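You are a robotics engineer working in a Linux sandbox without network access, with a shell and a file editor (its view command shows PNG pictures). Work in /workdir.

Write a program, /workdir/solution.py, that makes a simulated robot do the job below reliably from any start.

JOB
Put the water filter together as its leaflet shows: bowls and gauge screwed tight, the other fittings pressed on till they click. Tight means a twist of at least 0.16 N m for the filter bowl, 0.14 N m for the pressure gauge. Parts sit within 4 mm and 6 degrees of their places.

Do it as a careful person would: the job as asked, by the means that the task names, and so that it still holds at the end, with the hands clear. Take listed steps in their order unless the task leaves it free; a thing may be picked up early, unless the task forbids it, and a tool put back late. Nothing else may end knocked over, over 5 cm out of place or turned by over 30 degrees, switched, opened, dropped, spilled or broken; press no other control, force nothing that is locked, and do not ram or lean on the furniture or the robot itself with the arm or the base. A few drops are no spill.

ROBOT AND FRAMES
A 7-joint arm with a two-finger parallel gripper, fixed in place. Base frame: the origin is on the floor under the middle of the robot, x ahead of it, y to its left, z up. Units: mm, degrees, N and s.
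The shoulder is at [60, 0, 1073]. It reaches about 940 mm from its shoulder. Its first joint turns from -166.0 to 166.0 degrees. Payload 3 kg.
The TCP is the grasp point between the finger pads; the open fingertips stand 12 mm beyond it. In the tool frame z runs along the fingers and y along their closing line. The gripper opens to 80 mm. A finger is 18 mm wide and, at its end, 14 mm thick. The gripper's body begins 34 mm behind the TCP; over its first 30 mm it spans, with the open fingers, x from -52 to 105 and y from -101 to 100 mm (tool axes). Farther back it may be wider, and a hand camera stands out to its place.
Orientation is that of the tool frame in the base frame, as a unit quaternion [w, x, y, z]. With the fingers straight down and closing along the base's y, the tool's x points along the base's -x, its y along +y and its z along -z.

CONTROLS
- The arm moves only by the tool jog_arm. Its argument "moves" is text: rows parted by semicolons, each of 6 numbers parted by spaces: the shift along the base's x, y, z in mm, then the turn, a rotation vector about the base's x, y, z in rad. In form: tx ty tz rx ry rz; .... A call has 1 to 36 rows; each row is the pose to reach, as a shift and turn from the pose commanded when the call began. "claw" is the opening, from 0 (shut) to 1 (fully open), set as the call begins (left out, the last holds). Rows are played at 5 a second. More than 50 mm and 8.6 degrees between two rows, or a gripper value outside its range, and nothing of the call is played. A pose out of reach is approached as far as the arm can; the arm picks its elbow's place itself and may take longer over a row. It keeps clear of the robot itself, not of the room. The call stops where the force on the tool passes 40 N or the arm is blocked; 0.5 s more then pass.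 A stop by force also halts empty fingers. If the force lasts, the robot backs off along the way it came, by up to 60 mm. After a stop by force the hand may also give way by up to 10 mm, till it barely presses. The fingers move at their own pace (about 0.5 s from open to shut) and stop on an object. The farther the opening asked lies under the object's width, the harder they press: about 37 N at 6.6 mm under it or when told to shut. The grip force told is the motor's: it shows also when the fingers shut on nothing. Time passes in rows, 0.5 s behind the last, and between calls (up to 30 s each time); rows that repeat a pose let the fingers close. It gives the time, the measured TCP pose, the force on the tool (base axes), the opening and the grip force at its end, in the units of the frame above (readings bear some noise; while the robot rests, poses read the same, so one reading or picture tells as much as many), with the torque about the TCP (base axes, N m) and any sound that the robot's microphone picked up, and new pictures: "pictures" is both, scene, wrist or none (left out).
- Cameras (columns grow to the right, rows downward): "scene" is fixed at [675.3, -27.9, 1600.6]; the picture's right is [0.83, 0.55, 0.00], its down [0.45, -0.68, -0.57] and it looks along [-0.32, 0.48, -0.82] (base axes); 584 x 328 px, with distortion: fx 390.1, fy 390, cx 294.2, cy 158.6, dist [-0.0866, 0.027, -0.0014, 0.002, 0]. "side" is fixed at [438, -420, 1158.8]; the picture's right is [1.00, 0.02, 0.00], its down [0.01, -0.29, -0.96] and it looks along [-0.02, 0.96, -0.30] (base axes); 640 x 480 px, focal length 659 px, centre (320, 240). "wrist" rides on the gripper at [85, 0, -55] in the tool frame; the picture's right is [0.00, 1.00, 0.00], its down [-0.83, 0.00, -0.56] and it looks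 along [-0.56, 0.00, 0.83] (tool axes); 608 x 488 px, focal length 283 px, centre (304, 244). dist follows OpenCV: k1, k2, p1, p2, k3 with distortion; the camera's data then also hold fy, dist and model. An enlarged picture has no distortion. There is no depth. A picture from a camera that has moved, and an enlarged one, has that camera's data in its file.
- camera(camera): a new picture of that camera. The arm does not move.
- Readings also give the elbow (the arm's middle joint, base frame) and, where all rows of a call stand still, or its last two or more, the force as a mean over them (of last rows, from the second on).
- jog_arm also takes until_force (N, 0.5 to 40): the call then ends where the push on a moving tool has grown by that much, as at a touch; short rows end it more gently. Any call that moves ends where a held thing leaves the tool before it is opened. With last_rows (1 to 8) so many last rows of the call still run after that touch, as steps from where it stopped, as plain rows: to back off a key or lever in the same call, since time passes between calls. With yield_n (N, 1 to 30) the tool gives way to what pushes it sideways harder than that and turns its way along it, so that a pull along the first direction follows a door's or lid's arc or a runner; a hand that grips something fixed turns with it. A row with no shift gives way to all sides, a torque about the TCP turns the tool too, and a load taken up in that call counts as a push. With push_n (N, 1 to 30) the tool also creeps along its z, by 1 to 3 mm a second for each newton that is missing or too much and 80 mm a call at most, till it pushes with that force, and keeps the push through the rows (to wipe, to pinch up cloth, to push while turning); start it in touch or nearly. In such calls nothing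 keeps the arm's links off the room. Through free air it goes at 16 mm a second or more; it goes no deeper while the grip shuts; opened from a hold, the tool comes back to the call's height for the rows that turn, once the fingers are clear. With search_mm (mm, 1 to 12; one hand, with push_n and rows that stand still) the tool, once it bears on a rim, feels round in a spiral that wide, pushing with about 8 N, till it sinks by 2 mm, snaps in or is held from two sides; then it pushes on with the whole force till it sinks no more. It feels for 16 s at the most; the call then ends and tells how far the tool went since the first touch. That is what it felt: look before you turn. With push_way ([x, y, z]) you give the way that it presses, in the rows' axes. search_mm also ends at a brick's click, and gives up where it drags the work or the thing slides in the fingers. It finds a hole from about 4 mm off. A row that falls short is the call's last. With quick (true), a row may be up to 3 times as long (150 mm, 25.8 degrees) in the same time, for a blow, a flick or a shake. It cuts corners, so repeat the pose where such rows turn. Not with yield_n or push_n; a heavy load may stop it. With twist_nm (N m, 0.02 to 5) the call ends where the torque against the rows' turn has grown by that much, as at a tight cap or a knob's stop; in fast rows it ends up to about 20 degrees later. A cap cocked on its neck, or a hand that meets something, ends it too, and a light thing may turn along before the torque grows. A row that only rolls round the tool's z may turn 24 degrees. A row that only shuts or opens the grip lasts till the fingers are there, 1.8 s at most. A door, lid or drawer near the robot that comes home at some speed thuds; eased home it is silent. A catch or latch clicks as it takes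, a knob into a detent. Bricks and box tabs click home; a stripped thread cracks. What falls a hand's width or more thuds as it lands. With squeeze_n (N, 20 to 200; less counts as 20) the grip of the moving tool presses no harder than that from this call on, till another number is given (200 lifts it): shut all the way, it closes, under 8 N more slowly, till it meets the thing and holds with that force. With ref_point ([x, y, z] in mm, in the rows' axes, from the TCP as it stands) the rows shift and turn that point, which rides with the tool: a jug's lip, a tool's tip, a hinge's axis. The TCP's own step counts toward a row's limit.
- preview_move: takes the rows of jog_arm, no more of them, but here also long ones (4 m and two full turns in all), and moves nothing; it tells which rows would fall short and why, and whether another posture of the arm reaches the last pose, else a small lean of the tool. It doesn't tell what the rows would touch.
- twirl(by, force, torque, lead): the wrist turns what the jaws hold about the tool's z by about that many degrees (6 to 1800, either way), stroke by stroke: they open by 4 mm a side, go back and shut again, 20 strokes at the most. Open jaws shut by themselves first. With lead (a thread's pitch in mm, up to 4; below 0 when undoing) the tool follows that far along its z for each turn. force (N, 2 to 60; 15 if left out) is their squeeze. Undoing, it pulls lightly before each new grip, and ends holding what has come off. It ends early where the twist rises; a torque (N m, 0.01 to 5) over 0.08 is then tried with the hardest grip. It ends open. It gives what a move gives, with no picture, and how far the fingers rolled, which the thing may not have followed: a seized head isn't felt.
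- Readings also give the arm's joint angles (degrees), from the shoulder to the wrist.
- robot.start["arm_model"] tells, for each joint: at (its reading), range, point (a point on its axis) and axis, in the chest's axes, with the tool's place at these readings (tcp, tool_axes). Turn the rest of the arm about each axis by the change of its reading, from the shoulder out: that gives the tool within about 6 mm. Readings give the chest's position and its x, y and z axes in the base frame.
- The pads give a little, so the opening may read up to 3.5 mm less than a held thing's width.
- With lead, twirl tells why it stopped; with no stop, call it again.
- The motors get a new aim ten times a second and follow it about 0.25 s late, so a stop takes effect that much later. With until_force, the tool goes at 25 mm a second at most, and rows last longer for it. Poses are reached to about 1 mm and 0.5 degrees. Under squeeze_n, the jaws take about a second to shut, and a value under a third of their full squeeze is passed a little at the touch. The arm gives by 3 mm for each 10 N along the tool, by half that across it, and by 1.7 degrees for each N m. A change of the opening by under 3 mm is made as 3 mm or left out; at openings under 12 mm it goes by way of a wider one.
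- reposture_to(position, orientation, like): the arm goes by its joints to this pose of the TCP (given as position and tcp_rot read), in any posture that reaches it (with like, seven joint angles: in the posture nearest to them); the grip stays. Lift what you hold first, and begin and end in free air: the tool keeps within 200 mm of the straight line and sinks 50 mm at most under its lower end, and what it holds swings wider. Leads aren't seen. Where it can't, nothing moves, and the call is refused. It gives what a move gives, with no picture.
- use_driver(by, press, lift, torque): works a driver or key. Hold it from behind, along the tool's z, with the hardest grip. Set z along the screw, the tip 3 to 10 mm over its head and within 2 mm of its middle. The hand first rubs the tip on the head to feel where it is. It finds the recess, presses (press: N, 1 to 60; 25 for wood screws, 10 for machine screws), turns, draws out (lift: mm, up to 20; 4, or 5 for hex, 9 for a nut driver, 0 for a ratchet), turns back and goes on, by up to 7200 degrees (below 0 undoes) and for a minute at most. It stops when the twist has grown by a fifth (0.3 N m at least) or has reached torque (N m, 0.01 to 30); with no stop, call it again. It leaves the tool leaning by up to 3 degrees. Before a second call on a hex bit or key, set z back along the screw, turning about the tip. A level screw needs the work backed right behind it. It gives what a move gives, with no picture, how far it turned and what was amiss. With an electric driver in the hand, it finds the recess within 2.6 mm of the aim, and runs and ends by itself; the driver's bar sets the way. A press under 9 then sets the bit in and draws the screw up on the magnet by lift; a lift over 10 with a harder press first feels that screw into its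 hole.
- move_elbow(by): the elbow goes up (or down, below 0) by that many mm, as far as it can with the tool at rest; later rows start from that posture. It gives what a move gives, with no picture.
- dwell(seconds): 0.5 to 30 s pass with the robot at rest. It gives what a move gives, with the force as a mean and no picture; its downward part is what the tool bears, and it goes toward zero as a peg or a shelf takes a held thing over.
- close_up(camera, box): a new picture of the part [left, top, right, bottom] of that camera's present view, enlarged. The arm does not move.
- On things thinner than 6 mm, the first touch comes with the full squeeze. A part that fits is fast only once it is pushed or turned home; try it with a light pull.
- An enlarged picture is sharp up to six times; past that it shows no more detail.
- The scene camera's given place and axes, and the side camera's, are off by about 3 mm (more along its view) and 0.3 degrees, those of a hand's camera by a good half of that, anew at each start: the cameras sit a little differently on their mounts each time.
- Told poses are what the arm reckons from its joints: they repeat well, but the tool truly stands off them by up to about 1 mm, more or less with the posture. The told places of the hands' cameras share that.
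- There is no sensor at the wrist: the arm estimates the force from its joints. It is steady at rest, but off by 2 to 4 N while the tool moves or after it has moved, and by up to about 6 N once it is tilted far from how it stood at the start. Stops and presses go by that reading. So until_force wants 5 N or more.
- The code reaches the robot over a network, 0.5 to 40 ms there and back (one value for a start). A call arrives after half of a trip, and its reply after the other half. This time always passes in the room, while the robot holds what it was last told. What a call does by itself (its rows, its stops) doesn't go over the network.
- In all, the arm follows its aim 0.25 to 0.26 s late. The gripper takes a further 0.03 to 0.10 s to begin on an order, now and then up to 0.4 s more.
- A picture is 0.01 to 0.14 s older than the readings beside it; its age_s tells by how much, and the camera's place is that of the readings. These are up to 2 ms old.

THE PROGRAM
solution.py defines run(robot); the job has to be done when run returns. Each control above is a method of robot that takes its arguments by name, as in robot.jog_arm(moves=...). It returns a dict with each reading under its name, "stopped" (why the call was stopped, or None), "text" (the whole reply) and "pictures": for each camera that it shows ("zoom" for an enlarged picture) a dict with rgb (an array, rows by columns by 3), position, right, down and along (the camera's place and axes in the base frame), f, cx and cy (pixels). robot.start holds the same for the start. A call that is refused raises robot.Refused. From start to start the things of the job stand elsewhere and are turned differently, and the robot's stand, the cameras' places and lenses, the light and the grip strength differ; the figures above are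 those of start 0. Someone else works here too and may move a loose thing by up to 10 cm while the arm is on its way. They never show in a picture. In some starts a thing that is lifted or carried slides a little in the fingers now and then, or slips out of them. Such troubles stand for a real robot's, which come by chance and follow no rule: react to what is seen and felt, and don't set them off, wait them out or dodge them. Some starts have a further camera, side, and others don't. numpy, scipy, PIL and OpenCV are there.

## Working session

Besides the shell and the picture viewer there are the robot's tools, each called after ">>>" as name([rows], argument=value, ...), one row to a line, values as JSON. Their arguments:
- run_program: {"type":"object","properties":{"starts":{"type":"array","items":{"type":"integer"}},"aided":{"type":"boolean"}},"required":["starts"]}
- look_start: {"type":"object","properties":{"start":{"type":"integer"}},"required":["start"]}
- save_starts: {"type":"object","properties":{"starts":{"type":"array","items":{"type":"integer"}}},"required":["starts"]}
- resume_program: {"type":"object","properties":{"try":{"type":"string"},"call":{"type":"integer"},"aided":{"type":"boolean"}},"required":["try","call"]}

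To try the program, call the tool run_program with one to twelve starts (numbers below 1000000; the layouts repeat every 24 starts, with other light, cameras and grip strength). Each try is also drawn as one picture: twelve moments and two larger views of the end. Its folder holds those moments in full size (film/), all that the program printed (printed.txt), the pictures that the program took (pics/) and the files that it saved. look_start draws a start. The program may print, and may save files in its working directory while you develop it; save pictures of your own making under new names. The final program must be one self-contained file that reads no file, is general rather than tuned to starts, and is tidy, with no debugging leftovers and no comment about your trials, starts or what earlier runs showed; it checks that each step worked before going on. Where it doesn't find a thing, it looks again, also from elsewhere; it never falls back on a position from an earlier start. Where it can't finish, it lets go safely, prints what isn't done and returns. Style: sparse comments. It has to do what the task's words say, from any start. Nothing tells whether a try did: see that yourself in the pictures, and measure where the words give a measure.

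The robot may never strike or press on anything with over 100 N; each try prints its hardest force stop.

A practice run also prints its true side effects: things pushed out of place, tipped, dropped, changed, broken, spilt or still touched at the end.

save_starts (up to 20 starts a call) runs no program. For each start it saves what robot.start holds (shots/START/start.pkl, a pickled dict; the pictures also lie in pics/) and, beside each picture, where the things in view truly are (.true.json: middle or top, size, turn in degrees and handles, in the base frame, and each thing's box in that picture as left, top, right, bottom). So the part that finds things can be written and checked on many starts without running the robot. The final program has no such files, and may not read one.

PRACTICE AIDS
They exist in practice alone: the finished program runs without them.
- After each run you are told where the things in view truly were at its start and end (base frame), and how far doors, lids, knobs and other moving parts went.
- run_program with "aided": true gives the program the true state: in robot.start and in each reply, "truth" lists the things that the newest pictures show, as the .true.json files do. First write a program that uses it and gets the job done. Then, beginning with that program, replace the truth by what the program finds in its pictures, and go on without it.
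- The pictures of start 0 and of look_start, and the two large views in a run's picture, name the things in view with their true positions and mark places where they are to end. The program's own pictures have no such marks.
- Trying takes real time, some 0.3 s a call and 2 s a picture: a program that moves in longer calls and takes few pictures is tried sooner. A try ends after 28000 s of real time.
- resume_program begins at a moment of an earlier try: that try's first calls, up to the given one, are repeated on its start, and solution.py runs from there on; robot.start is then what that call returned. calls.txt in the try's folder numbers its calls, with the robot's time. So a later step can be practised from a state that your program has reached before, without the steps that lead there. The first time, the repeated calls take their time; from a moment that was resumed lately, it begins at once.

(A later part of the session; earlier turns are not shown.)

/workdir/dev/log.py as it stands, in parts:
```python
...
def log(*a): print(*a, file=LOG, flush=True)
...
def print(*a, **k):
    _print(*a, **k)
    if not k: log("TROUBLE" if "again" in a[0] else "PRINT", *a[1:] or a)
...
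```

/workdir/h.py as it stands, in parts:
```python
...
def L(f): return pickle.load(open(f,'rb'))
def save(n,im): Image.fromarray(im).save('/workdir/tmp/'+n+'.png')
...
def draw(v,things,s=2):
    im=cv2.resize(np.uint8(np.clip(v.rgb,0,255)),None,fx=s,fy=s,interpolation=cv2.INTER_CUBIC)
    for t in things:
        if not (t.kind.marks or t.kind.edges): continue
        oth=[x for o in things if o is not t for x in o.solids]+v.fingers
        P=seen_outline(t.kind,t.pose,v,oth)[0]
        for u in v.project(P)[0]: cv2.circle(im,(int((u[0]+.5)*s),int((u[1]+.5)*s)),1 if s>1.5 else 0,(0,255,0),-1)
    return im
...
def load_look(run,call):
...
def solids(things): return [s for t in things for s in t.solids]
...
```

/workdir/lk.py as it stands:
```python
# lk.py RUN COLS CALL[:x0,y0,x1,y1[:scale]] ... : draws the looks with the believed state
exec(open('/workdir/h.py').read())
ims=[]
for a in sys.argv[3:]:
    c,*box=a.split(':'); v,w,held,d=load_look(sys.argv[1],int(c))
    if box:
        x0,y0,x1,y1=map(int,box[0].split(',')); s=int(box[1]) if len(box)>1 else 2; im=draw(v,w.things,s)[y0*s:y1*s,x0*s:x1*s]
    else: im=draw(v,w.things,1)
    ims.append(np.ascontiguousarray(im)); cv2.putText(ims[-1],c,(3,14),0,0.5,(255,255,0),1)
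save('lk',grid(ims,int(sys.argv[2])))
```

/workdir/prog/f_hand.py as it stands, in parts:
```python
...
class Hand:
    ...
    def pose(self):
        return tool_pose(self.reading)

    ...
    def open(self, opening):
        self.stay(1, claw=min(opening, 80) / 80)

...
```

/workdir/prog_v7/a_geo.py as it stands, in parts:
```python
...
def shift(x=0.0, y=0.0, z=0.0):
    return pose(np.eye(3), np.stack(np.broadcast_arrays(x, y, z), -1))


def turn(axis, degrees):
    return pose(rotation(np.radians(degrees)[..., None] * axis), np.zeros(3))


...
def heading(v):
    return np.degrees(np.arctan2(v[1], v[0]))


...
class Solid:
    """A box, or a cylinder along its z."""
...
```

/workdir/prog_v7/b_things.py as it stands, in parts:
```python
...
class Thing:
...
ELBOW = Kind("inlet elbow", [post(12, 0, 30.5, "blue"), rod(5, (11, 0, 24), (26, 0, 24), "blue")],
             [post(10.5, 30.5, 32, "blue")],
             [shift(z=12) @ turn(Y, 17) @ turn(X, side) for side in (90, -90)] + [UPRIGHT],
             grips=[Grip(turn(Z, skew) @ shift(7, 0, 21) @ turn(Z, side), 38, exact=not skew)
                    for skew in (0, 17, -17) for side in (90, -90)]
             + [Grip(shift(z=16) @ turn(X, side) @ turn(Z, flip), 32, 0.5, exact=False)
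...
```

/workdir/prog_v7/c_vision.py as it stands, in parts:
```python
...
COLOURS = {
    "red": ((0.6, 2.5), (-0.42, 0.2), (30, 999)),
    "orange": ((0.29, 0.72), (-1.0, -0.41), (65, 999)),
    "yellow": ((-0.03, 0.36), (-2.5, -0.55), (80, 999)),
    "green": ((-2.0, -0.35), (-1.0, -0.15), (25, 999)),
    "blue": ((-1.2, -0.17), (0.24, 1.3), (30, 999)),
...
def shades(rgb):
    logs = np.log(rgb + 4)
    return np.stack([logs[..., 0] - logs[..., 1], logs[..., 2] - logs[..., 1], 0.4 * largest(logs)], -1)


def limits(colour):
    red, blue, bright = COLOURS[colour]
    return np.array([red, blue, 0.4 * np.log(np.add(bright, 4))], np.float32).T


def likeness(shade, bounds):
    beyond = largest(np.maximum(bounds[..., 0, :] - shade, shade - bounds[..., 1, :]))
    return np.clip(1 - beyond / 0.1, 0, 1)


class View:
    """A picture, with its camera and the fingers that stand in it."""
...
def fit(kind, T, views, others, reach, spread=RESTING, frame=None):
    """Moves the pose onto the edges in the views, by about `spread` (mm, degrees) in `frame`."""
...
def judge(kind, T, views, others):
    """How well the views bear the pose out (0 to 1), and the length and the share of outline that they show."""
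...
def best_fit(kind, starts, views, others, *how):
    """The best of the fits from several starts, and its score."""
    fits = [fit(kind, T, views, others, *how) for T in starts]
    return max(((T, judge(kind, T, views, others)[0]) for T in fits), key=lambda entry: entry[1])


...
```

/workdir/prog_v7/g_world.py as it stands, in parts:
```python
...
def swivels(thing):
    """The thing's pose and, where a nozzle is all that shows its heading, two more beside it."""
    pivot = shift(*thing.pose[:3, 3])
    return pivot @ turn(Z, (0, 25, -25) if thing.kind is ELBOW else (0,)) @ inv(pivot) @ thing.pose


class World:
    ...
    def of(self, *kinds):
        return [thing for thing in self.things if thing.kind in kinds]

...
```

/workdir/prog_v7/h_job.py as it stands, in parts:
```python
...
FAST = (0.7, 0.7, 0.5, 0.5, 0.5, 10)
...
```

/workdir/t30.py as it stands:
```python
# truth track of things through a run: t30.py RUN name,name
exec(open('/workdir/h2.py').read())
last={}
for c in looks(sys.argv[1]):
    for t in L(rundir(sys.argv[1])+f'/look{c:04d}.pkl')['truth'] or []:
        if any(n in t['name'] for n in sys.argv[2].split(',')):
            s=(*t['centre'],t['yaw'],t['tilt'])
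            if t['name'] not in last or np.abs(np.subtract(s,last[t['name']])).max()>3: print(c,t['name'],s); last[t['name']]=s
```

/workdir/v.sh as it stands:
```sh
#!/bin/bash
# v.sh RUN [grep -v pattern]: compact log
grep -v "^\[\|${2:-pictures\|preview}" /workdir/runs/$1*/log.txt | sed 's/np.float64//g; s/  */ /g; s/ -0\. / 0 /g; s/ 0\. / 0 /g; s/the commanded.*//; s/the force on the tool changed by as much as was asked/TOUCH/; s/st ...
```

```bash
cd /workdir && W=175 ./v.sh 071_start163 | awk '/take inlet elbow/{p=1} /take spout/{p=0} p' | awk '!/#.*\{\} p\[[-0-9. ]* 1[01][0-9][0-9]\.[0-9]\]/' | sed 's/ q\[[-0-9 ]*\]//' | tail -26; python3 t30.py 071_start163 "inlet elbow"; cat t42.py | head -20
```

```text
survey
 base True score 0.79 share 0.45 moved [ 0.6 0 0 ] 0.1 err [1.8 0.1 0 ] tilt 0.0/0 yaw -44.9/-45.0
 refind inlet elbow True doubts 1 moved [-13.9 -2.4 0 ] 4.8 err [ 0.1 -0.3 0 ] tilt 0.0/0 yaw -64.8/114.0
 missing [] leaflets 1
take inlet elbow at [111.1 653.7 746. ] -> seat cost 2.7 lean 2222 grip 1
 #532 n1 {claw: 0.6} p[293.5 468.1 1097.8] F[-0.1 -1.8 2.3] w47.6 g0 
 #534 n12 {} p[111.9 655.2 831.3] F[-1.7 1.7 -0.6] w47.6 g0 
 follow inlet elbow True score 0.58 share 0.68 moved [1.3 0.3 0 ] 9.1 err [ 0.4 -0.4 0 ] tilt 0.0/0 yaw -73.9/114.0
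 #536 n21 {uf: 8} p[112.5 653.7 754.5] F[-0.3 0.5 -0.6] w47.6 g0 
 #537 n4 {claw: 0 squeeze_n: 60} p[112.4 653.7 754.5] F[-0.3 0.6 -0.5] w37.2 g38 
deliver inlet elbow seat
 #539 n28 {} p[282.6 653.8 859.0] F[-0.1 -1.1 0.7] w37.2 g39 
 base True score 0.78 share 0.31 moved [-0.4 -0.8 0 ] 0.2 err [ 1. -0.9 0 ] tilt 0.0/0 yaw -45.2/-45.0
 #541 n11 {uf: 8} p[282.7 653.3 811.3] F[-1.0 -0.5 1.7] w37.2 g39 
 base True score 0.59 share 0.18 moved [0.3 0.5 0 ] 0.1 err [ 1.3 -0.4 0 ] tilt 0.0/0 yaw -45.0/-45.0
 in hand: err [ 0.4 0.1 -0.2] tilt 0.2/0 yaw 134.7/-38.0
 #543 n10 {uf: 6} p[282.4 653.3 797.8] F[-1.3 -0.4 2.7] w37.2 g39 row 8: TOUCH; 
 #544 n8 {push_n: 10 search_mm: 5} p[281.5 653.4 788.1] F[0.2 0.6 1.6] w37.2 g39 row 8: it sank and bears again or is held from two sides; 
 #545 n8 {push_n: 10} p[281.4 653.6 787.9] F[-0.7 -1.7 9.2] w37.2 g39 
 #546 n8 {push_n: 17} p[281.4 653.7 787.8] F[-1.7 -4.3 16.7] w37.2 g39 
 #547 n8 {push_n: 24} p[280.8 653.2 786.9] F[-3.2 -8.2 23.9] w37.5 g40 heard: snap
 #548 n5 {push_n: 2} p[280.8 653.1 786.9] F[0.4 0.3 1.7] w37.5 g39 
 #549 n1 {claw: 0.6} p[281.1 653.2 787.2] F[1.1 -0.4 0.9] w48.4 g0 
 #550 n3 {} p[281.8 653.0 846.6] F[-1.4 0.9 0.4] w48.4 g0 
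 base True score 0.73 share 0.27 moved [-0.2 -0.4 0 ] 0.0 err [ 1.1 -0.8 0 ] tilt 0.0/0 yaw -45.0/-45.0
 fit seat inlet elbow score 0.51>0.85 share 0.33 by [0.4 0.1 0.1] [0. 0.2 7.3] err [-0. -0.4 0.1] tilt 0.2/0 yaw 142.3/-37.0
6 inlet elbow (325.0, 467.0, 740.0, 163.0, 91)
499 inlet elbow (126.0, 657.0, 740.0, 120.0, 91)
522 inlet elbow (111.0, 654.0, 746.0, 114.0, 0)
540 inlet elbow (283.0, 655.0, 850.0, -37.0, 0)
542 inlet elbow (283.0, 654.0, 803.0, -38.0, 0)
551 inlet elbow (282.0, 654.0, 778.0, -37.0, 0)
import glob,re,sys
name=sys.argv[1] if len(sys.argv)>1 else 'spout'
for f in sorted(glob.glob('runs/*/log.txt')):
    if int(f[5:8])<int(sys.argv[2] if len(sys.argv)>2 else 24): continue
    t=open(f).read(); i=t.rfind(f'deliver {name} seat')
    if i<0: continue
    j=t.rfind(f'take {name}',0,i); g=re.search(r'lean (\S+) grip (\S+)',t[j:i]); t=t[i:]
    h=re.search(r'in hand: err \[(.*?)\] tilt \S+ yaw (\S+)/(\S+)',t); s=re.search(rf'fit seat {name} score \S+>(\S+) share (\S+) by \[.*?\] \[(.*?)\] err \[.*?\] tilt \S+ yaw (\S+)/(\S+)',t)
    if not(h and s): continue
    b=re.findall(r'follow filter base .* yaw (\S+)/(\S+)',t[:s.start()])[-1]
    w=lambda a:(a+180)%360-180
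    seg=t[h.end():s.start()]; P=[[float(x) for x in p.split(',')] for p in re.findall(r' p\[(.*?)\]',seg)]
    tm=[float(x) for x in re.findall(r' t(\d+\.\d) ',seg)]; se='search' in seg
    print(f[5:-8],g and g.groups(),f'hand {w(float(h[3])-float(h[2])):5.1f} end {w(float(s[5])-float(b[0])):5.1f} seen {float(s[3].split()[2]):5.1f} ({s[1]},{s[2]})', f'search {tm[1]-tm[0]:.0f}s by {P[1][0]-P[0][0]:.1f},{P[1][1]-P[0][1]:.1f},{P[1][2]-P[0][2]:.1f}' if se else '', 'err',h[1])
```

```bash
cd /workdir && export OMP_NUM_THREADS=1 && python3 t42.py "inlet elbow" 35 | cut -c1-95 | awk '{print}' | sort -k7,7 | awk 'NR>0' | cut -c1-80 | head -60; python3 lk.py 071_start163 2 535:204,170,404,370:3 542:204,200,404,400:3
```

```text
039_start99 ('22,22', '1') hand -179.8 end   0.1 seen  -0.6 (0.87,0.33) search 2
044_start218 ('22,22', '1') hand 179.9 end   0.1 seen  -0.8 (0.85,0.33) search 4
048_start211 ('30,29', '1') hand -178.9 end   0.1 seen  -1.9 (0.86,0.30) search 
066_start140 ('22,22', '1') hand -179.7 end   0.1 seen   0.1 (0.85,0.32)  err -1
066_start125 ('22,22', '1') hand -179.8 end   0.2 seen  -0.5 (0.73,0.32) search 
066_start135 ('22,22', '1') hand -179.9 end   0.2 seen  -0.6 (0.87,0.33) search 
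048_start208 ('22,22', '1') hand 179.9 end   0.3 seen  -1.0 (0.85,0.33)  err  0.
054_start208 ('22,22', '1') hand -180.0 end   0.3 seen  -0.3 (0.83,0.35)  err  0
071_start146 ('22,22', '1') hand -179.5 end   0.3 seen  -0.1 (0.86,0.32) search 
037_start95 ('22,22', '1') hand -179.1 end   0.4 seen  -1.5 (0.87,0.33) search 4
044_start239 ('22,22', '1') hand -179.8 end   0.4 seen  -2.0 (0.83,0.33) search 
066_start120 ('22,22', '1') hand -179.6 end   0.4 seen  -0.5 (0.87,0.32)  err  1
066_start123 ('22,22', '1') hand -179.9 end   0.4 seen  -0.8 (0.86,0.32)  err  1
071_start154 ('22,22', '1') hand -179.8 end   0.4 seen   0.2 (0.86,0.33) search 
035_start76 ('22,22', '1') hand -179.4 end   0.5 seen  -0.8 (0.86,0.33) search 3
048_start222 ('22,22', '1') hand -179.3 end   0.5 seen  -0.1 (0.84,0.33) search 
071_start151 ('22,22', '1') hand -179.8 end   0.5 seen  -0.5 (0.87,0.33) search 
071_start167 ('29,29', '1') hand -179.6 end   0.5 seen  -2.0 (0.86,0.31)  err  1
048_start118 ('22,22', '1') hand -179.4 end   0.6 seen  -0.7 (0.86,0.33)  err  1
071_start150 ('22,22', '1') hand -179.2 end   0.6 seen  -1.1 (0.82,0.33) search 
035_start83 ('22,22', '1') hand -179.1 end   0.8 seen  -0.9 (0.87,0.33)  err  1.
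066_start128 ('30,30', '1') hand -179.2 end   0.8 seen  -0.8 (0.86,0.31) search 
037_start93 ('14,15', '1') hand -179.3 end   0.9 seen   1.3 (0.87,0.35) search 3
051_start116 ('22,22', '1') hand -178.8 end   1.0 seen  -0.3 (0.86,0.32) search 
071_start155 ('22,22', '1') hand -178.8 end   1.1 seen  -0.5 (0.87,0.33)  err -0
066_start132 ('29,29', '1') hand -178.7 end   1.3 seen  -0.4 (0.86,0.32)  err  0
044_start103 ('22,22', '1') hand -178.5 end   1.4 seen   0.4 (0.79,0.33)  err 0.
044_start234 ('22,22', '1') hand -178.8 end   1.4 seen  -0.1 (0.86,0.33)  err  2
071_start163 ('22,22', '1') hand -172.7 end   8.0 seen   7.3 (0.85,0.33) search 
044_start209 ('22,22', '1') hand -179.4 end  -0.1 seen  -1.9 (0.86,0.33) search 
044_start227 ('22,22', '1') hand -179.1 end  -0.1 seen  -1.1 (0.87,0.32) search 
071_start162 ('22,22', '1') hand 179.8 end  -0.2 seen  -1.5 (0.87,0.33) search 3
037_start89 ('22,22', '1') hand -179.2 end  -0.3 seen  -2.5 (0.87,0.32) search 3
071_start160 ('22,22', '1') hand -179.5 end  -0.3 seen  -0.5 (0.87,0.33) search 
037_start86 ('22,22', '1') hand 179.9 end  -0.4 seen  -1.7 (0.87,0.32) search 4s
048_start110 ('22,22', '1') hand -179.9 end  -0.4 seen  -2.1 (0.85,0.32)  err  0
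066_start141 ('22,22', '1') hand -179.8 end  -0.4 seen  -0.6 (0.85,0.32) search 
071_start153 ('22,22', '1') hand -179.4 end  -0.4 seen  -1.4 (0.87,0.32) search 
066_start121 ('22,22', '1') hand -178.6 end  -0.6 seen  -2.2 (0.87,0.32) search 
071_start158 ('22,22', '1') hand -180.0 end  -0.7 seen  -0.2 (0.83,0.32) search 
037_start85 ('22,22', '1') hand 179.3 end  -0.8 seen  -1.6 (0.87,0.32)  err 2.1 
066_start124 ('22,22', '1') hand -179.9 end  -0.8 seen  -1.3 (0.85,0.32)  err  0
066_start133 ('22,22', '1') hand 179.8 end  -0.9 seen  -2.0 (0.79,0.33)  err  1.
037_start88 ('22,22', '1') hand 179.9 end  -1.0 seen  -2.8 (0.87,0.33)  err 0.4 
037_start90 ('22,22', '1') hand 179.9 end  -1.1 seen  -1.8 (0.87,0.32) search 3s
048_start113 ('22,22', '1') hand -179.9 end  -1.1 seen  -2.1 (0.87,0.32) search 
```

View /workdir/tmp/lk.png

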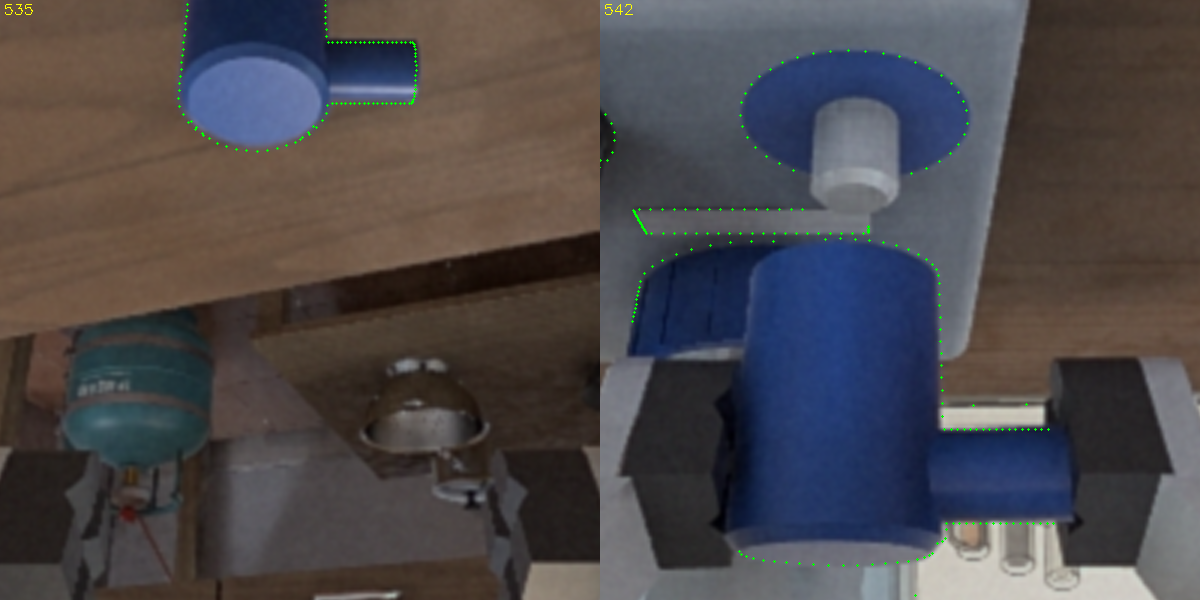

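```bash
cd /workdir && export OMP_NUM_THREADS=1 && cat > t74.py <<'E'
exec(open('/workdir/h.py').read())
v,w,held,d=load_look('071_start163',535); t=w.of(ELBOW)[0]; oth=w.solids([t])
print('start',heading(t.pose[:2,0]),judge(ELBOW,t.pose,[v],oth))
ims=[]
for T in swivels(t):
    R=fit(ELBOW,T,[v],oth,6); print(heading(T[:2,0]),'->',heading(R[:2,0]),R[:3,3],judge(ELBOW,R,[v],oth))
    ims.append(draw(v,[Thing(ELBOW,R)],5)[140*5:230*5,250*5:350*5])
for a in range(-12,13,3):
    T=shift(*R[:3,3])@turn(Z,-66+a); print(a,round(judge(ELBOW,T,[v],oth)[0],2),end='; ')
print()
for y in range(180,210): print(y,v.rgb[y,330].round(),shades(v.rgb[y,330]).round(2).tolist(),likeness(shades(v.rgb[y,330]),limits('blue')).round(1)) if y%2==0 or y>198 else 0
save('lk',np.hstack(ims))
E
python3 t74.py | cut -c1-120
```

```text
start -64.80045246244126 (np.float64(0.5296344064291097), np.float64(144.0543061142326), np.float64(0.6755783892275692))
-64.80045246244126 -> -57.06763132407662 [109.5 660.3 730. ] (np.float64(0.5788709983185625), np.float64(142.83156067812
-39.80045246244126 -> -56.96091690478222 [109.5 660.3 730. ] (np.float64(0.5784350998435286), np.float64(142.82944214366
-89.80045246244126 -> -73.88377979597708 [109.5 660.3 730. ] (np.float64(0.5807545372352881), np.float64(144.80310892099
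-12 0.52; -9 0.57; -6 0.59; -3 0.61; 0 0.54; 3 0.52; 6 0.57; 9 0.58; 12 0.57; 
180 [108.  88.  73.] [0.1899999976158142, -0.1899999976158142, 1.8899999856948853] 0.0
182 [101.  87.  78.] [0.14000000059604645, -0.10000000149011612, 1.8600000143051147] 0.0
184 [29. 27. 42.] [0.05000000074505806, 0.38999998569488525, 1.5299999713897705] 0.0
186 [26. 33. 58.] [-0.2199999988079071, 0.5099999904632568, 1.649999976158142] 1.0
188 [29. 39. 67.] [-0.25999999046325684, 0.5, 1.7100000381469727] 1.0
190 [33. 45. 75.] [-0.2800000011920929, 0.49000000953674316, 1.75] 1.0
192 [35. 50. 84.] [-0.33000001311302185, 0.49000000953674316, 1.7899999618530273] 1.0
194 [38. 56. 99.] [-0.3700000047683716, 0.5299999713897705, 1.850000023841858] 1.0
196 [ 47.  69. 114.] [-0.3499999940395355, 0.47999998927116394, 1.909999966621399] 1.0
198 [ 87. 101. 141.] [-0.15000000596046448, 0.3100000023841858, 1.9900000095367432] 0.8
199 [131. 143. 178.] [-0.09000000357627869, 0.20999999344348907, 2.0799999237060547] 0.2
200 [137. 149. 186.] [-0.09000000357627869, 0.2199999988079071, 2.0999999046325684] 0.2
201 [101. 113. 154.] [-0.10999999940395355, 0.30000001192092896, 2.0299999713897705] 0.4
202 [ 91.  99. 134.] [-0.07999999821186066, 0.30000001192092896, 1.9700000286102295] 0.1
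203 [ 91.  89. 106.] [0.019999999552965164, 0.17000000178813934, 1.8799999952316284] 0.0
204 [93. 81. 82.] [0.12999999523162842, 0.009999999776482582, 1.8300000429153442] 0.0
205 [94. 78. 69.] [0.18000000715255737, -0.10999999940395355, 1.8300000429153442] 0.0
206 [100.  82.  69.] [0.1899999976158142, -0.1599999964237213, 1.8600000143051147] 0.0
207 [105.  86.  72.] [0.1899999976158142, -0.17000000178813934, 1.8700000047683716] 0.0
208 [105.  86.  72.] [0.1899999976158142, -0.18000000715255737, 1.8799999952316284] 0.0
209 [105.  85.  72.] [0.20000000298023224, -0.17000000178813934, 1.8799999952316284] 0.0
```

View /workdir/tmp/lk.png

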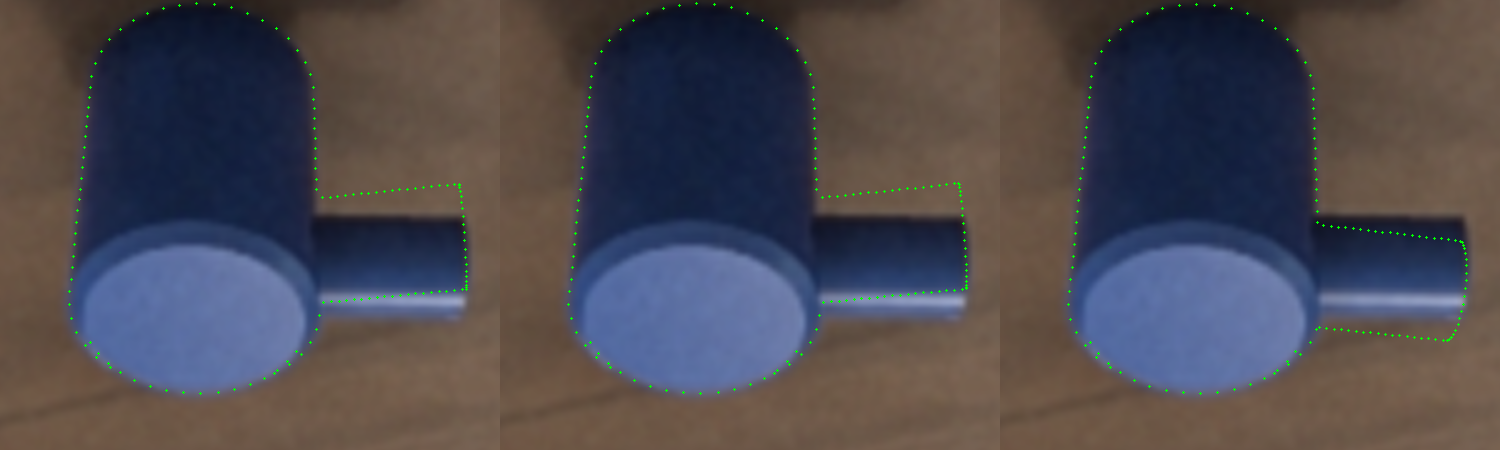

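```bash
cd /workdir && export OMP_NUM_THREADS=1 && cat > t75.py <<'E'
exec(open('/workdir/h.py').read())
cases=[]
for f in sorted(glob.glob('runs/0[3-7]*/log.txt')):
    run=f[5:-8]
    if int(run[:3])<44: continue
    last=None
    for l in open(f):
        m=re.match(r"    #(\d+) .*'pictures': 'wrist'",l)
        if m: last=int(m[1])
        if l.startswith('  follow inlet elbow') or l.startswith('  fit seat inlet elbow'):
            try: v,w,held,d=load_look(run,last)
            except Exception as e: continue
            if v.tool[2,3]>950 or not d['truth']: continue
            tr=[t for t in d['truth'] if 'elbow' in t['name']]
            if not tr or tr[0]['tilt']>5 or not w.of(ELBOW): continue
            t=w.of(ELBOW)[0]; v.rgb=np.float16(v.rgb); v.u8=v.raw=None
            cases.append((run,last,'seat' if 'fit seat' in l else 'hover',v.__dict__|{'fingers':[s.__dict__ for s in v.fingers]},t.pose,[s.__dict__ for s in w.solids([t])],tr[0]['yaw']+180))
pickle.dump(cases,open('tmp/elbows.pkl','wb')); print(len(cases))
E
python3 t75.py; cat > t76.py <<'E'
exec(open('/workdir/h.py').read())
cases=L('tmp/elbows.pkl')
COLOURS['b2']=((-1.2,-0.05),(0.18,1.3),(25,999)); COLOURS['b3']=((-1.2,0.02),(0.2,1.3),(20,999))
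for colour in sys.argv[1:]:
    K=replace(ELBOW,marks=[replace(s,colour=colour) for s in ELBOW.marks],details=[replace(s,colour=colour) for s in ELBOW.details])
    R={'hover':[],'seat':[]}
    for run,call,kind,vd,T,oth,yaw in cases:
        v=View.__new__(View); v.__dict__.update(vd); v.rgb=np.float32(v.rgb); v.fingers=[Solid(**s) for s in vd['fingers']]; oth=[Solid(**s) for s in oth]
        oth=[replace(s,colour=colour) if s.colour=='blue' else s for s in oth]
        F,s=best_fit(K,swivels(Thing(ELBOW,T)),[v],oth,6,*([FAST,T] if kind=='seat' else []))
        R[kind].append(((heading(F[:2,0])-yaw+180)%360-180,s,run[4:],call))
    for k,r in R.items():
        e=np.array([x[0] for x in r]); s=np.array([x[1] for x in r])
        print(colour,k,len(r),f'mean {e.mean():.2f} sd {e.std():.2f} scores',np.sort(s)[[0,1,2,3,len(s)//2]].round(2).tolist(),[(round(x[0],1),round(x[1],2),x[2]) for x in sorted(r,key=lambda x:-abs(x[0]))[:3]].__repr__().replace('np.float64',''))
E
python3 t76.py blue b2 b3 bluish
```

```text
74
blue hover 38 mean -0.77 sd 1.19 scores [0.58, 0.68, 0.72, 0.72, 0.83] [((-7.3), (0.58), 'start163'), ((-1.9), (0.8), 'start103'), ((-1.4), (0.73), 'start155')]
blue seat 36 mean -0.93 sd 0.78 scores [0.73, 0.78, 0.79, 0.82, 0.86] [((-2.7), (0.86), 'start167'), ((-2.2), (0.86), 'start116'), ((-1.9), (0.82), 'start239')]
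b2 hover 38 mean -0.60 sd 0.49 scores [0.89, 0.89, 0.91, 0.91, 0.93] [((-2.0), (0.89), 'start103'), ((-1.4), (0.93), 'start234'), ((-1.4), (0.93), 'start121')]
b2 seat 36 mean -0.70 sd 0.74 scores [0.53, 0.55, 0.6, 0.62, 0.74] [((-2.6), (0.77), 'start128'), ((-2.2), (0.81), 'start116'), ((-2.2), (0.55), 'start239')]
b3 hover 38 mean -0.60 sd 0.49 scores [0.93, 0.93, 0.93, 0.93, 0.93] [((-2.0), (0.93), 'start103'), ((-1.4), (0.93), 'start234'), ((-1.3), (0.93), 'start121')]
b3 seat 36 mean -0.66 sd 0.80 scores [0.76, 0.77, 0.78, 0.8, 0.84] [((-2.3), (0.83), 'start209'), ((-2.3), (0.86), 'start116'), ((-1.9), (0.85), 'start128')]
bluish hover 38 mean -0.63 sd 0.46 scores [0.9, 0.92, 0.92, 0.92, 0.93] [((-2.0), (0.92), 'start103'), ((-1.4), (0.93), 'start234'), ((-1.3), (0.93), 'start155')]
bluish seat 36 mean -0.45 sd 0.76 scores [0.67, 0.69, 0.69, 0.69, 0.73] [((2.1), (0.73), 'start113'), ((-1.9), (0.74), 'start128'), ((-1.7), (0.74), 'start211')]
```

```bash
cd /workdir && ls && wc -l prog/*.py && cat build.sh && cat sub.py
```

```text
__pycache__
an.py
bench.py
bench_make.py
build.sh
col.py
dev
e.py
e1.py
geo1.py
geo2.py
h.py
h2.py
hold.py
hs.py
hs2.py
ih.py
inc.py
lay.py
lg.sh
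lk.py
m.py
mc.py
mc_make.py
mcv.py
mk.sh
mont.py
pd.py
pd2.py
pics
prog
prog_v1
prog_v2
prog_v3
prog_v4
prog_v5
prog_v6
prog_v7
ps.py
pt.py
pv.py
pv2.py
resume.py
runs
shots
sl.py
solution.py
src
st.py
start0
sub.py
t1.py
t10.py
t11.py
t12.py
t13.py
t14.py
t15.py
t16.py
t17.py
t18.py
t19.py
t2.py
t20.py
t21.py
t22.py
t23.py
t24.py
t25.py
t26.py
t27.py
t28.py
t29.py
t3.py
t30.py
t31.py
t32.py
t33.py
t34.py
t35.py
t36.py
t37.py
t38.py
t39.py
t4.py
t40.py
t41.py
t42.py
t43.py
t5.py
t6.py
t7.py
t70.py
t71.py
t72.py
t73.py
t74.py
t75.py
t76.py
t8.py
t9.py
tmp
tr.sh
v.sh
vt.py
why.py
wv.py
  164 prog/a_geo.py
  215 prog/b_things.py
  364 prog/c_vision.py
   58 prog/d_arm.py
  203 prog/e_plan.py
  173 prog/f_hand.py
  291 prog/g_world.py
  337 prog/h_job.py
 1805 total
#!/bin/bash
# build.sh [dev files...]: concatenates prog/*.py (and dev files) into solution.py
cd /workdir
python3 - "$@" <<'PY'
import sys,glob
parts=[open(f).read().strip('\n') for f in sorted(glob.glob('prog/*.py'))+sys.argv[1:]]
open('solution.py','w').write('\n\n\n'.join(parts)+'\n')
PY
python3 -m py_compile solution.py
import glob
def sub(a,b,n=1):
    fs=[f for f in sorted(glob.glob('/workdir/prog/*.py')) if a in open(f).read()]
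    assert len(fs)==1,(a,fs); s=open(fs[0]).read(); assert s.count(a)==n,(a,s.count(a)); open(fs[0],'w').write(s.replace(a,b))
```

```bash
cd /workdir && cat prog/a_geo.py prog/b_things.py
```

```text
"""Puts the water filter together, finding everything with the wrist camera.

Lengths are in mm. A pose is a 4x4 matrix; a part's frame lies in the middle of
its open end, with z along its axis.
"""
from contextlib import suppress
from dataclasses import dataclass, field, replace
from functools import cached_property, reduce
from itertools import product

import cv2
import numpy as np
from scipy.ndimage import maximum_filter1d
from scipy.spatial.transform import Rotation, Slerp

TABLE = 730.0
X, Y, Z = np.eye(3)
inv = np.linalg.inv
norm = np.linalg.norm


class Trouble(Exception):
    """Something went otherwise than planned."""


class FellShort(Trouble):
    """The arm's joints didn't allow a move."""


# ---------------------------------------------------------------- geometry

def dot(a, b):
    return np.einsum("...i,...i", a, b)


def largest(v):
    return reduce(np.maximum, np.moveaxis(v, -1, 0))


def unit(v):
    return v / (np.sqrt(dot(v, v))[..., None] + 1e-12)


def rotation(vector):
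    return Rotation.from_rotvec(vector).as_matrix()


def rotvec(R):
    return Rotation.from_matrix(R).as_rotvec()


def pose(R, p):
    R, p = np.asarray(R, float), np.asarray(p, float)
    T = np.zeros(np.broadcast_shapes(R.shape[:-2], p.shape[:-1]) + (4, 4))
    T[..., :3, :3], T[..., :3, 3], T[..., 3, 3] = R, p, 1
    return T


def shift(x=0.0, y=0.0, z=0.0):
    return pose(np.eye(3), np.stack(np.broadcast_arrays(x, y, z), -1))


def turn(axis, degrees):
    return pose(rotation(np.radians(degrees)[..., None] * axis), np.zeros(3))


def apply(T, points):
    return np.asarray(points, float) @ np.swapaxes(T[..., :3, :3], -1, -2) + (
        T[:3, 3] if T.ndim == 2 else T[..., None, :3, 3])


def angle(a, b):
    return np.degrees(np.arccos(np.clip(dot(unit(a), unit(b)), -1, 1)))


def heading(v):
    return np.degrees(np.arctan2(v[1], v[0]))


def apart(A, B):
    """The distance and the angle between poses."""
    return (norm(A[..., :3, 3] - B[..., :3, 3], axis=-1),
            np.degrees(norm(rotvec(A[..., :3, :3] @ np.swapaxes(B[..., :3, :3], -1, -2)), axis=-1)))


def tool_pose(reading):
    w, x, y, z = reading["tcp_rot"]
    return pose(Rotation.from_quat([x, y, z, w]).as_matrix(), reading["position"])


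DOWN = turn(Y, 180)


@dataclass(eq=False)
class Solid:
    """A box, or a cylinder along its z."""
    frame: np.ndarray
    half: np.ndarray
    is_round: bool = False
    colour: str = None
    rims: bool = True

    def moved(self, T):
        return Solid(T @ self.frame, self.half, self.is_round, self.colour, self.rims)

    def grown(self, mm):
        return Solid(self.frame, self.half + mm, self.is_round)

    def entry(self, origins, ways):
        """How far along each ray the solid begins; inf for a miss."""
        R = inv(self.frame[:3, :3]).T
        o, d = (origins - self.frame[:3, 3]) @ R / self.half, ways @ R / self.half + 1e-12
        o, d = np.broadcast_arrays(o, d)
        near, far = (-np.sign(d) - o) / d, (np.sign(d) - o) / d
        if self.is_round:
            a, b, c = (dot(u[..., :2], v[..., :2]) for u, v in ((d, d), (o, d), (o, o)))
            square = b * b - a * (c - 1)
            root = np.sqrt(np.abs(square)) * np.sign(square)
            near[..., :2], far[..., :2] = ((-b - root) / a)[..., None], ((-b + root) / a)[..., None]
        near, far = largest(near), -largest(-far)
        return np.where((near < far) & (far > 0), near, np.inf)

    def surface(self, step):
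        sides = [np.linspace(-1, 1, int(2 * h / step) + 2) for h in self.half]
        grid = np.stack(np.meshgrid(*sides), -1).reshape(-1, 3)
        grid = grid[np.abs(grid).max(1) > 0.999]
        if self.is_round:
            grid[:, :2] = unit(grid[:, :2]) * np.abs(grid[:, :2]).max(1, keepdims=True)
        return apply(self.frame, grid * self.half)


def rod(radius, start, end, colour=None, rims=True):
    start, end = np.array(start, float), np.array(end, float)
    z = unit(end - start)
    x = unit(np.cross(z, X if abs(z[1]) > 0.9 else Y))
    frame = pose(np.stack([x, np.cross(z, x), z], 1), (start + end) / 2)
    return Solid(frame, np.array([radius, radius, norm(end - start) / 2]), True, colour, rims)


def post(radius, low, high, colour=None, x=0, y=0):
    return rod(radius, (x, y, low), (x, y, high), colour)


def block(low, high):
    low, high = np.array(low, float), np.array(high, float)
    return Solid(shift(*(low + high) / 2), np.abs(high - low) / 2)


def skin(solids, step):
    """Points on the outside of the solids."""
    points = np.concatenate([solid.surface(step) for solid in solids])
    for solid in solids:
        depth = solid.half * ([0.7, 0.7, 1] if solid.is_round else 1) - np.abs(apply(inv(solid.frame), points))
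        points = points[depth.min(1) < 1]
    return points[np.unique(np.round(points / step * 2), axis=0, return_index=True)[1]]


def border(block_, colour):
    """The edges of a block's top, each as start, end, outward way and the colour inside."""
    corners = apply(block_.frame, block_.half * [(-1, -1, 1), (1, -1, 1), (1, 1, 1), (-1, 1, 1)])
    return [(a, b, unit(np.cross(b - a, block_.frame[:3, 2])), colour)
            for a, b in zip(corners, np.roll(corners, -1, 0))]


# ---------------------------------------------------------------- the things

@dataclass(eq=False)
class Kind:
    """A thing's shape. It is spotted by its marks, foremost the first, or by `upright` ones if it has such."""
    name: str
    marks: list
    details: list = field(default_factory=list)
    rests: list = field(default_factory=lambda: [UPRIGHT])
    edges: list = field(default_factory=list)
    count: int = 1
    is_round: bool = False
    reversible: bool = False
    slack: float = 3.0
    sure: float = 0.5
    headings: int = 24
    grips: list = field(default_factory=list)
    upright: list = None

    @property
    def solids(self):
        return self.marks + self.details

    def looks(self, T):
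        """The marks and the details as they show in this pose."""
        return (self.upright, []) if self.upright and T[2, 2] > 0.9 else (self.marks, self.details)

    @cached_property
    def middle(self):
        spans = [apply(solid.frame, [-solid.half, solid.half]) for solid in self.solids]
        return (np.min(spans, (0, 1)) + np.max(spans, (0, 1))) / 2

    @property
    def is_squat(self):
        return self.middle[2] < 20

    @cached_property
    def skin(self):
        return skin(self.solids, 8)

    @cached_property
    def perches(self):
        """Poses at rest on top of other things."""
        lifts = (16, 32, 48, 60, 95, 132, 160) if self.is_squat else (16, 32, 48)
        return [shift(z=lift) @ rest for rest in self.rests for lift in lifts]

    @cached_property
    def tumbles(self):
        """Poses at any tilt, as when leaning on other things."""
        tilts = range(0, 91 if self.reversible else 181, 30 if self.is_squat or not self.is_round else 15)
        tilted = [turn(Y, tilt) @ turn(Z, spin) for tilt in tilts
                  for spin in ((0,) if self.is_round or tilt % 180 == 0 else (0, 90, 180, 270))]
        return [shift(z=lift - apply(T, self.skin)[:, 2].min()) @ T for T in tilted for lift in (0, 16, 32, 48)]

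    @cached_property
    def symmetries(self):
        if not self.is_round:
            return UPRIGHT[None]
        spins = turn(Z, np.arange(24) * 15)
        flip = shift(*2 * self.middle) @ DOWN
        return np.concatenate([spins, flip @ spins]) if self.reversible else spins


@dataclass(eq=False)
class Grip:
    """A spot to close the fingers on, along the frame's y. They may close by `give` under its width."""
    frame: np.ndarray
    width: float
    cost: float = 0.0
    exact: bool = True
    give: float = 6.0


@dataclass(eq=False)
class Thing:
    kind: Kind
    pose: np.ndarray
    seat: "Seat" = None
    turned: float = 0.0
    doubts: int = 0

    @property
    def solids(self):
        return [solid.moved(self.pose) for solid in self.kind.solids]

    @property
    def middle(self):
        return apply(self.pose, self.kind.middle)

    def trouble(self, what):
        self.doubts += 1
        return Trouble(f"the {self.kind.name} {what}")


UPRIGHT = np.eye(4)


def round_part(name, radius, height, marks, details, levels, count=1, reversible=False):
    rests = [UPRIGHT, shift(z=radius) @ turn(Y, 90)] + [shift(z=height) @ DOWN] * (not reversible)
    grips = [Grip(shift(z=level), 2 * radius, 0.4 * rank) for rank, level in enumerate(levels)]
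    return Kind(name, marks, details, rests, count=count, is_round=True, reversible=reversible, grips=grips)


def cartridge(name, colour):
    return round_part(name, 19, 95, [post(19, 0, 95, colour)], [], (79, 85, 68, 48), reversible=True)


def fitting(name, radius, height, colour):
    details = [post(radius - 1.5, height - 1.5, height, colour), BORE]
    return round_part(name, radius, height, [post(radius, 0, height - 1.5, colour)], details,
                      (height - 8, height - 11, 5))


BORE = post(6.5, -0.2, 0.2, "dark")
SEAL = round_part("seal", 15, 12, [post(15, 0, 12, "red")], [], (11.5, 13.5, 6), count=3, reversible=True)
SEDIMENT = cartridge("sediment cartridge", "white")
CARBON = cartridge("carbon cartridge", "black")
CERAMIC = cartridge("ceramic cartridge", "orange")
BOWL = round_part("filter bowl", 28.5, 132, [post(29, 0, 18, "blue"), post(28.2, 18, 132, "clear")], [],
                  (119, 124, 105, 66, 30, 10), count=3)
BOWL.upright = [post(28.2, 131, 132, "clear"), post(29, 0, 18, "bluish"), post(28.2, 18, 131)]
GAUGE = round_part("pressure gauge", 15, 28, [post(13, 27.8, 28.3, "white"), post(15, 0, 24, "black")],
                   [post(15.1, 24, 26.5), BORE], (17, 21, 14, 6))
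KNOB = fitting("tap knob", 15, 24, "green")
CAP = fitting("drain cap", 11, 20, "red")
ELBOW = Kind("inlet elbow", [post(12, 0, 30.5, "blue"), rod(5, (11, 0, 24), (26, 0, 24), "blue")],
             [post(10.5, 30.5, 32, "blue")],
             [shift(z=12) @ turn(Y, 17) @ turn(X, side) for side in (90, -90)] + [UPRIGHT],
             grips=[Grip(turn(Z, skew) @ shift(7, 0, 21) @ turn(Z, side), 38, exact=not skew)
                    for skew in (0, 17, -17) for side in (90, -90)]
             + [Grip(shift(z=16) @ turn(X, side) @ turn(Z, flip), 32, 0.5, exact=False)
                for side in (90, -90) for flip in (0, 180)])
ARCH = [(0, 0, 115), (3.4, 0, 128), (12.5, 0, 137), (25, 0, 140.5),
        (40, 0, 140.5), (52.5, 0, 137), (61.6, 0, 128), (65, 0, 115)]
SPOUT = Kind("spout",
             [post(12, 27.5, 28.5, "steel")] + [rod(5.2, a, b, "steel", rims=False) for a, b in zip(ARCH, ARCH[1:])],
             [post(12, 0, 27.5, "mirror"), rod(5.2, (0, 0, 28.5), ARCH[0], "mirror", rims=False),
              rod(5.2, ARCH[-1], (65, 0, 96), "mirror", rims=False)],
             [shift(z=11.5)] + [shift(z=12) @ turn(X, side) for side in (93, -93)],
             headings=72,
             grips=[Grip(shift(x, 0, level) @ turn(Z, way + side), 10.4, exact=not way)
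                    for x, level, way in ((4, 125, 0), (0, 60, 90)) for side in (0, 180)])
HOLDER = Kind("spout holder", [], [block((-30, -33, 0), (85, 33, 11)), post(6, 11, 25)])

DECK, NECK, FRONT_ROW, BACK_ROW = 32.0, 48.0, -42.0, 26.0
STUBS = {"green": 52, "red": 0, "blue": -104, "black": -52, "white": 104}
POSTS = {"white": -85, "black": 0, "orange": 85}
BASE = Kind("filter base",
            [post(16.4, DECK, DECK + 0.5, colour, x, FRONT_ROW) for colour, x in STUBS.items()]
            + [post(24.25, DECK, NECK - 1.5, "white", x, BACK_ROW) for x in POSTS.values()],
            [post(6.2, DECK, DECK + 14, None, x, FRONT_ROW) for x in STUBS.values()]
            + [post(6.5, DECK, 80, None, x, BACK_ROW) for x in POSTS.values()]
            + [block((-127, -67, 0), (127, 67, DECK))],
            edges=[edge for colour, x in POSTS.items()
                   for edge in border(block((x - 20, -16.2, DECK), (x + 20, -7.2, DECK + 0.5)), colour)],
            slack=6, sure=0.45, headings=90,
            grips=[Grip(shift(0, BACK_ROW, NECK - 1) @ turn(Z, side), 48.5) for side in (0, 180)])
POST_ROW = block((-100, BACK_ROW - 15, 0), (100, BACK_ROW + 15, 83))


@dataclass(eq=False)
class Seat:
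    """A part's place on the base. It meets its post `lead_in` above that, its thread `thread` above."""
    kind: Kind
    place: np.ndarray
    lead_in: float
    thread: float = 0.0
    turns: float = 0.0
    clicks: bool = False

    @property
    def is_fast(self):
        return self.clicks or self.turns > 0


def front_seat(kind, colour, heading=0, **how):
    return Seat(kind, shift(STUBS[colour], FRONT_ROW, DECK) @ turn(Z, heading), 14, **how)


STEPS = [
    [Seat(SEAL, shift(x, BACK_ROW, NECK), 32) for x in POSTS.values()],
    [Seat(kind, shift(x, BACK_ROW, NECK + 12), 20) for kind, x in zip((SEDIMENT, CARBON, CERAMIC), POSTS.values())],
    [Seat(BOWL, shift(x, BACK_ROW, DECK), 16, thread=8, turns=2) for x in sorted(POSTS.values(), key=abs)],
    [front_seat(GAUGE, "black", thread=6, turns=3)],
    [front_seat(CAP, "red", clicks=True)],
    [front_seat(KNOB, "green", clicks=True), front_seat(ELBOW, "blue", 180, clicks=True)],
    [front_seat(SPOUT, "white", clicks=True)],
]
SEATS = [seat for step in STEPS for seat in step]
PARTS = [CERAMIC, SEDIMENT, CARBON, BOWL, SEAL, KNOB, CAP, ELBOW, GAUGE, SPOUT]

LEAN = shift(z=5) @ turn(X, 61)
LEAFLET = Kind("leaflet", [Solid(LEAN @ shift(195, 12, -1), np.array([10, 10, 1]), colour="white")],
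               [block((-210, 0, -3), (210, 297, 0)).moved(LEAN), block((-210, 20, 0), (210, 193, 25))],
               edges=[edge for k, edge in enumerate(border(block((-210, 0, -3), (210, 90, 0)).moved(LEAN), "white"))
                      if k != 2],
               count=2, slack=7, sure=0.65, headings=180)
LIDS = [Kind("jar lid", [post(27.5, 0, 16, colour)], count=8, is_round=True) for colour in ("red", "yellow")]


def fingers(opening):
    """Solids that cover the two fingers, in the tool's frame."""
    pad = block((-9, 0, -7), (9, 14, 12))
    shank = block((-10.5, -7, -12), (10.5, 7, 10)).moved(shift(y=13, z=-13) @ turn(X, 35))
    root = block((-11, 8, -34), (11, 27, -18))
    return [solid.moved(turn(Z, side) @ shift(y=opening / 2)) for side in (0, 180) for solid in (pad, shank, root)]


PALM = block((-19, -100, -55), (19, 100, -36))
HAND = [block((-21, -102, -55), (21, 102, -34)), block((-26, -102, -78), (26, 102, -55)),
        block((-31, -96, -105), (31, 96, -78)), block((-52, -17, -82), (-29, 17, -40)),
        block((-15, -15, -12), (15, 15, 12)).moved(shift(93, 0, -66) @ turn(Y, -34)),
        rod(7, (30, 0, -93), (84, 0, -71)), post(45, -165, -105), block((-40, -90, -146), (40, -30, -106))]
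```

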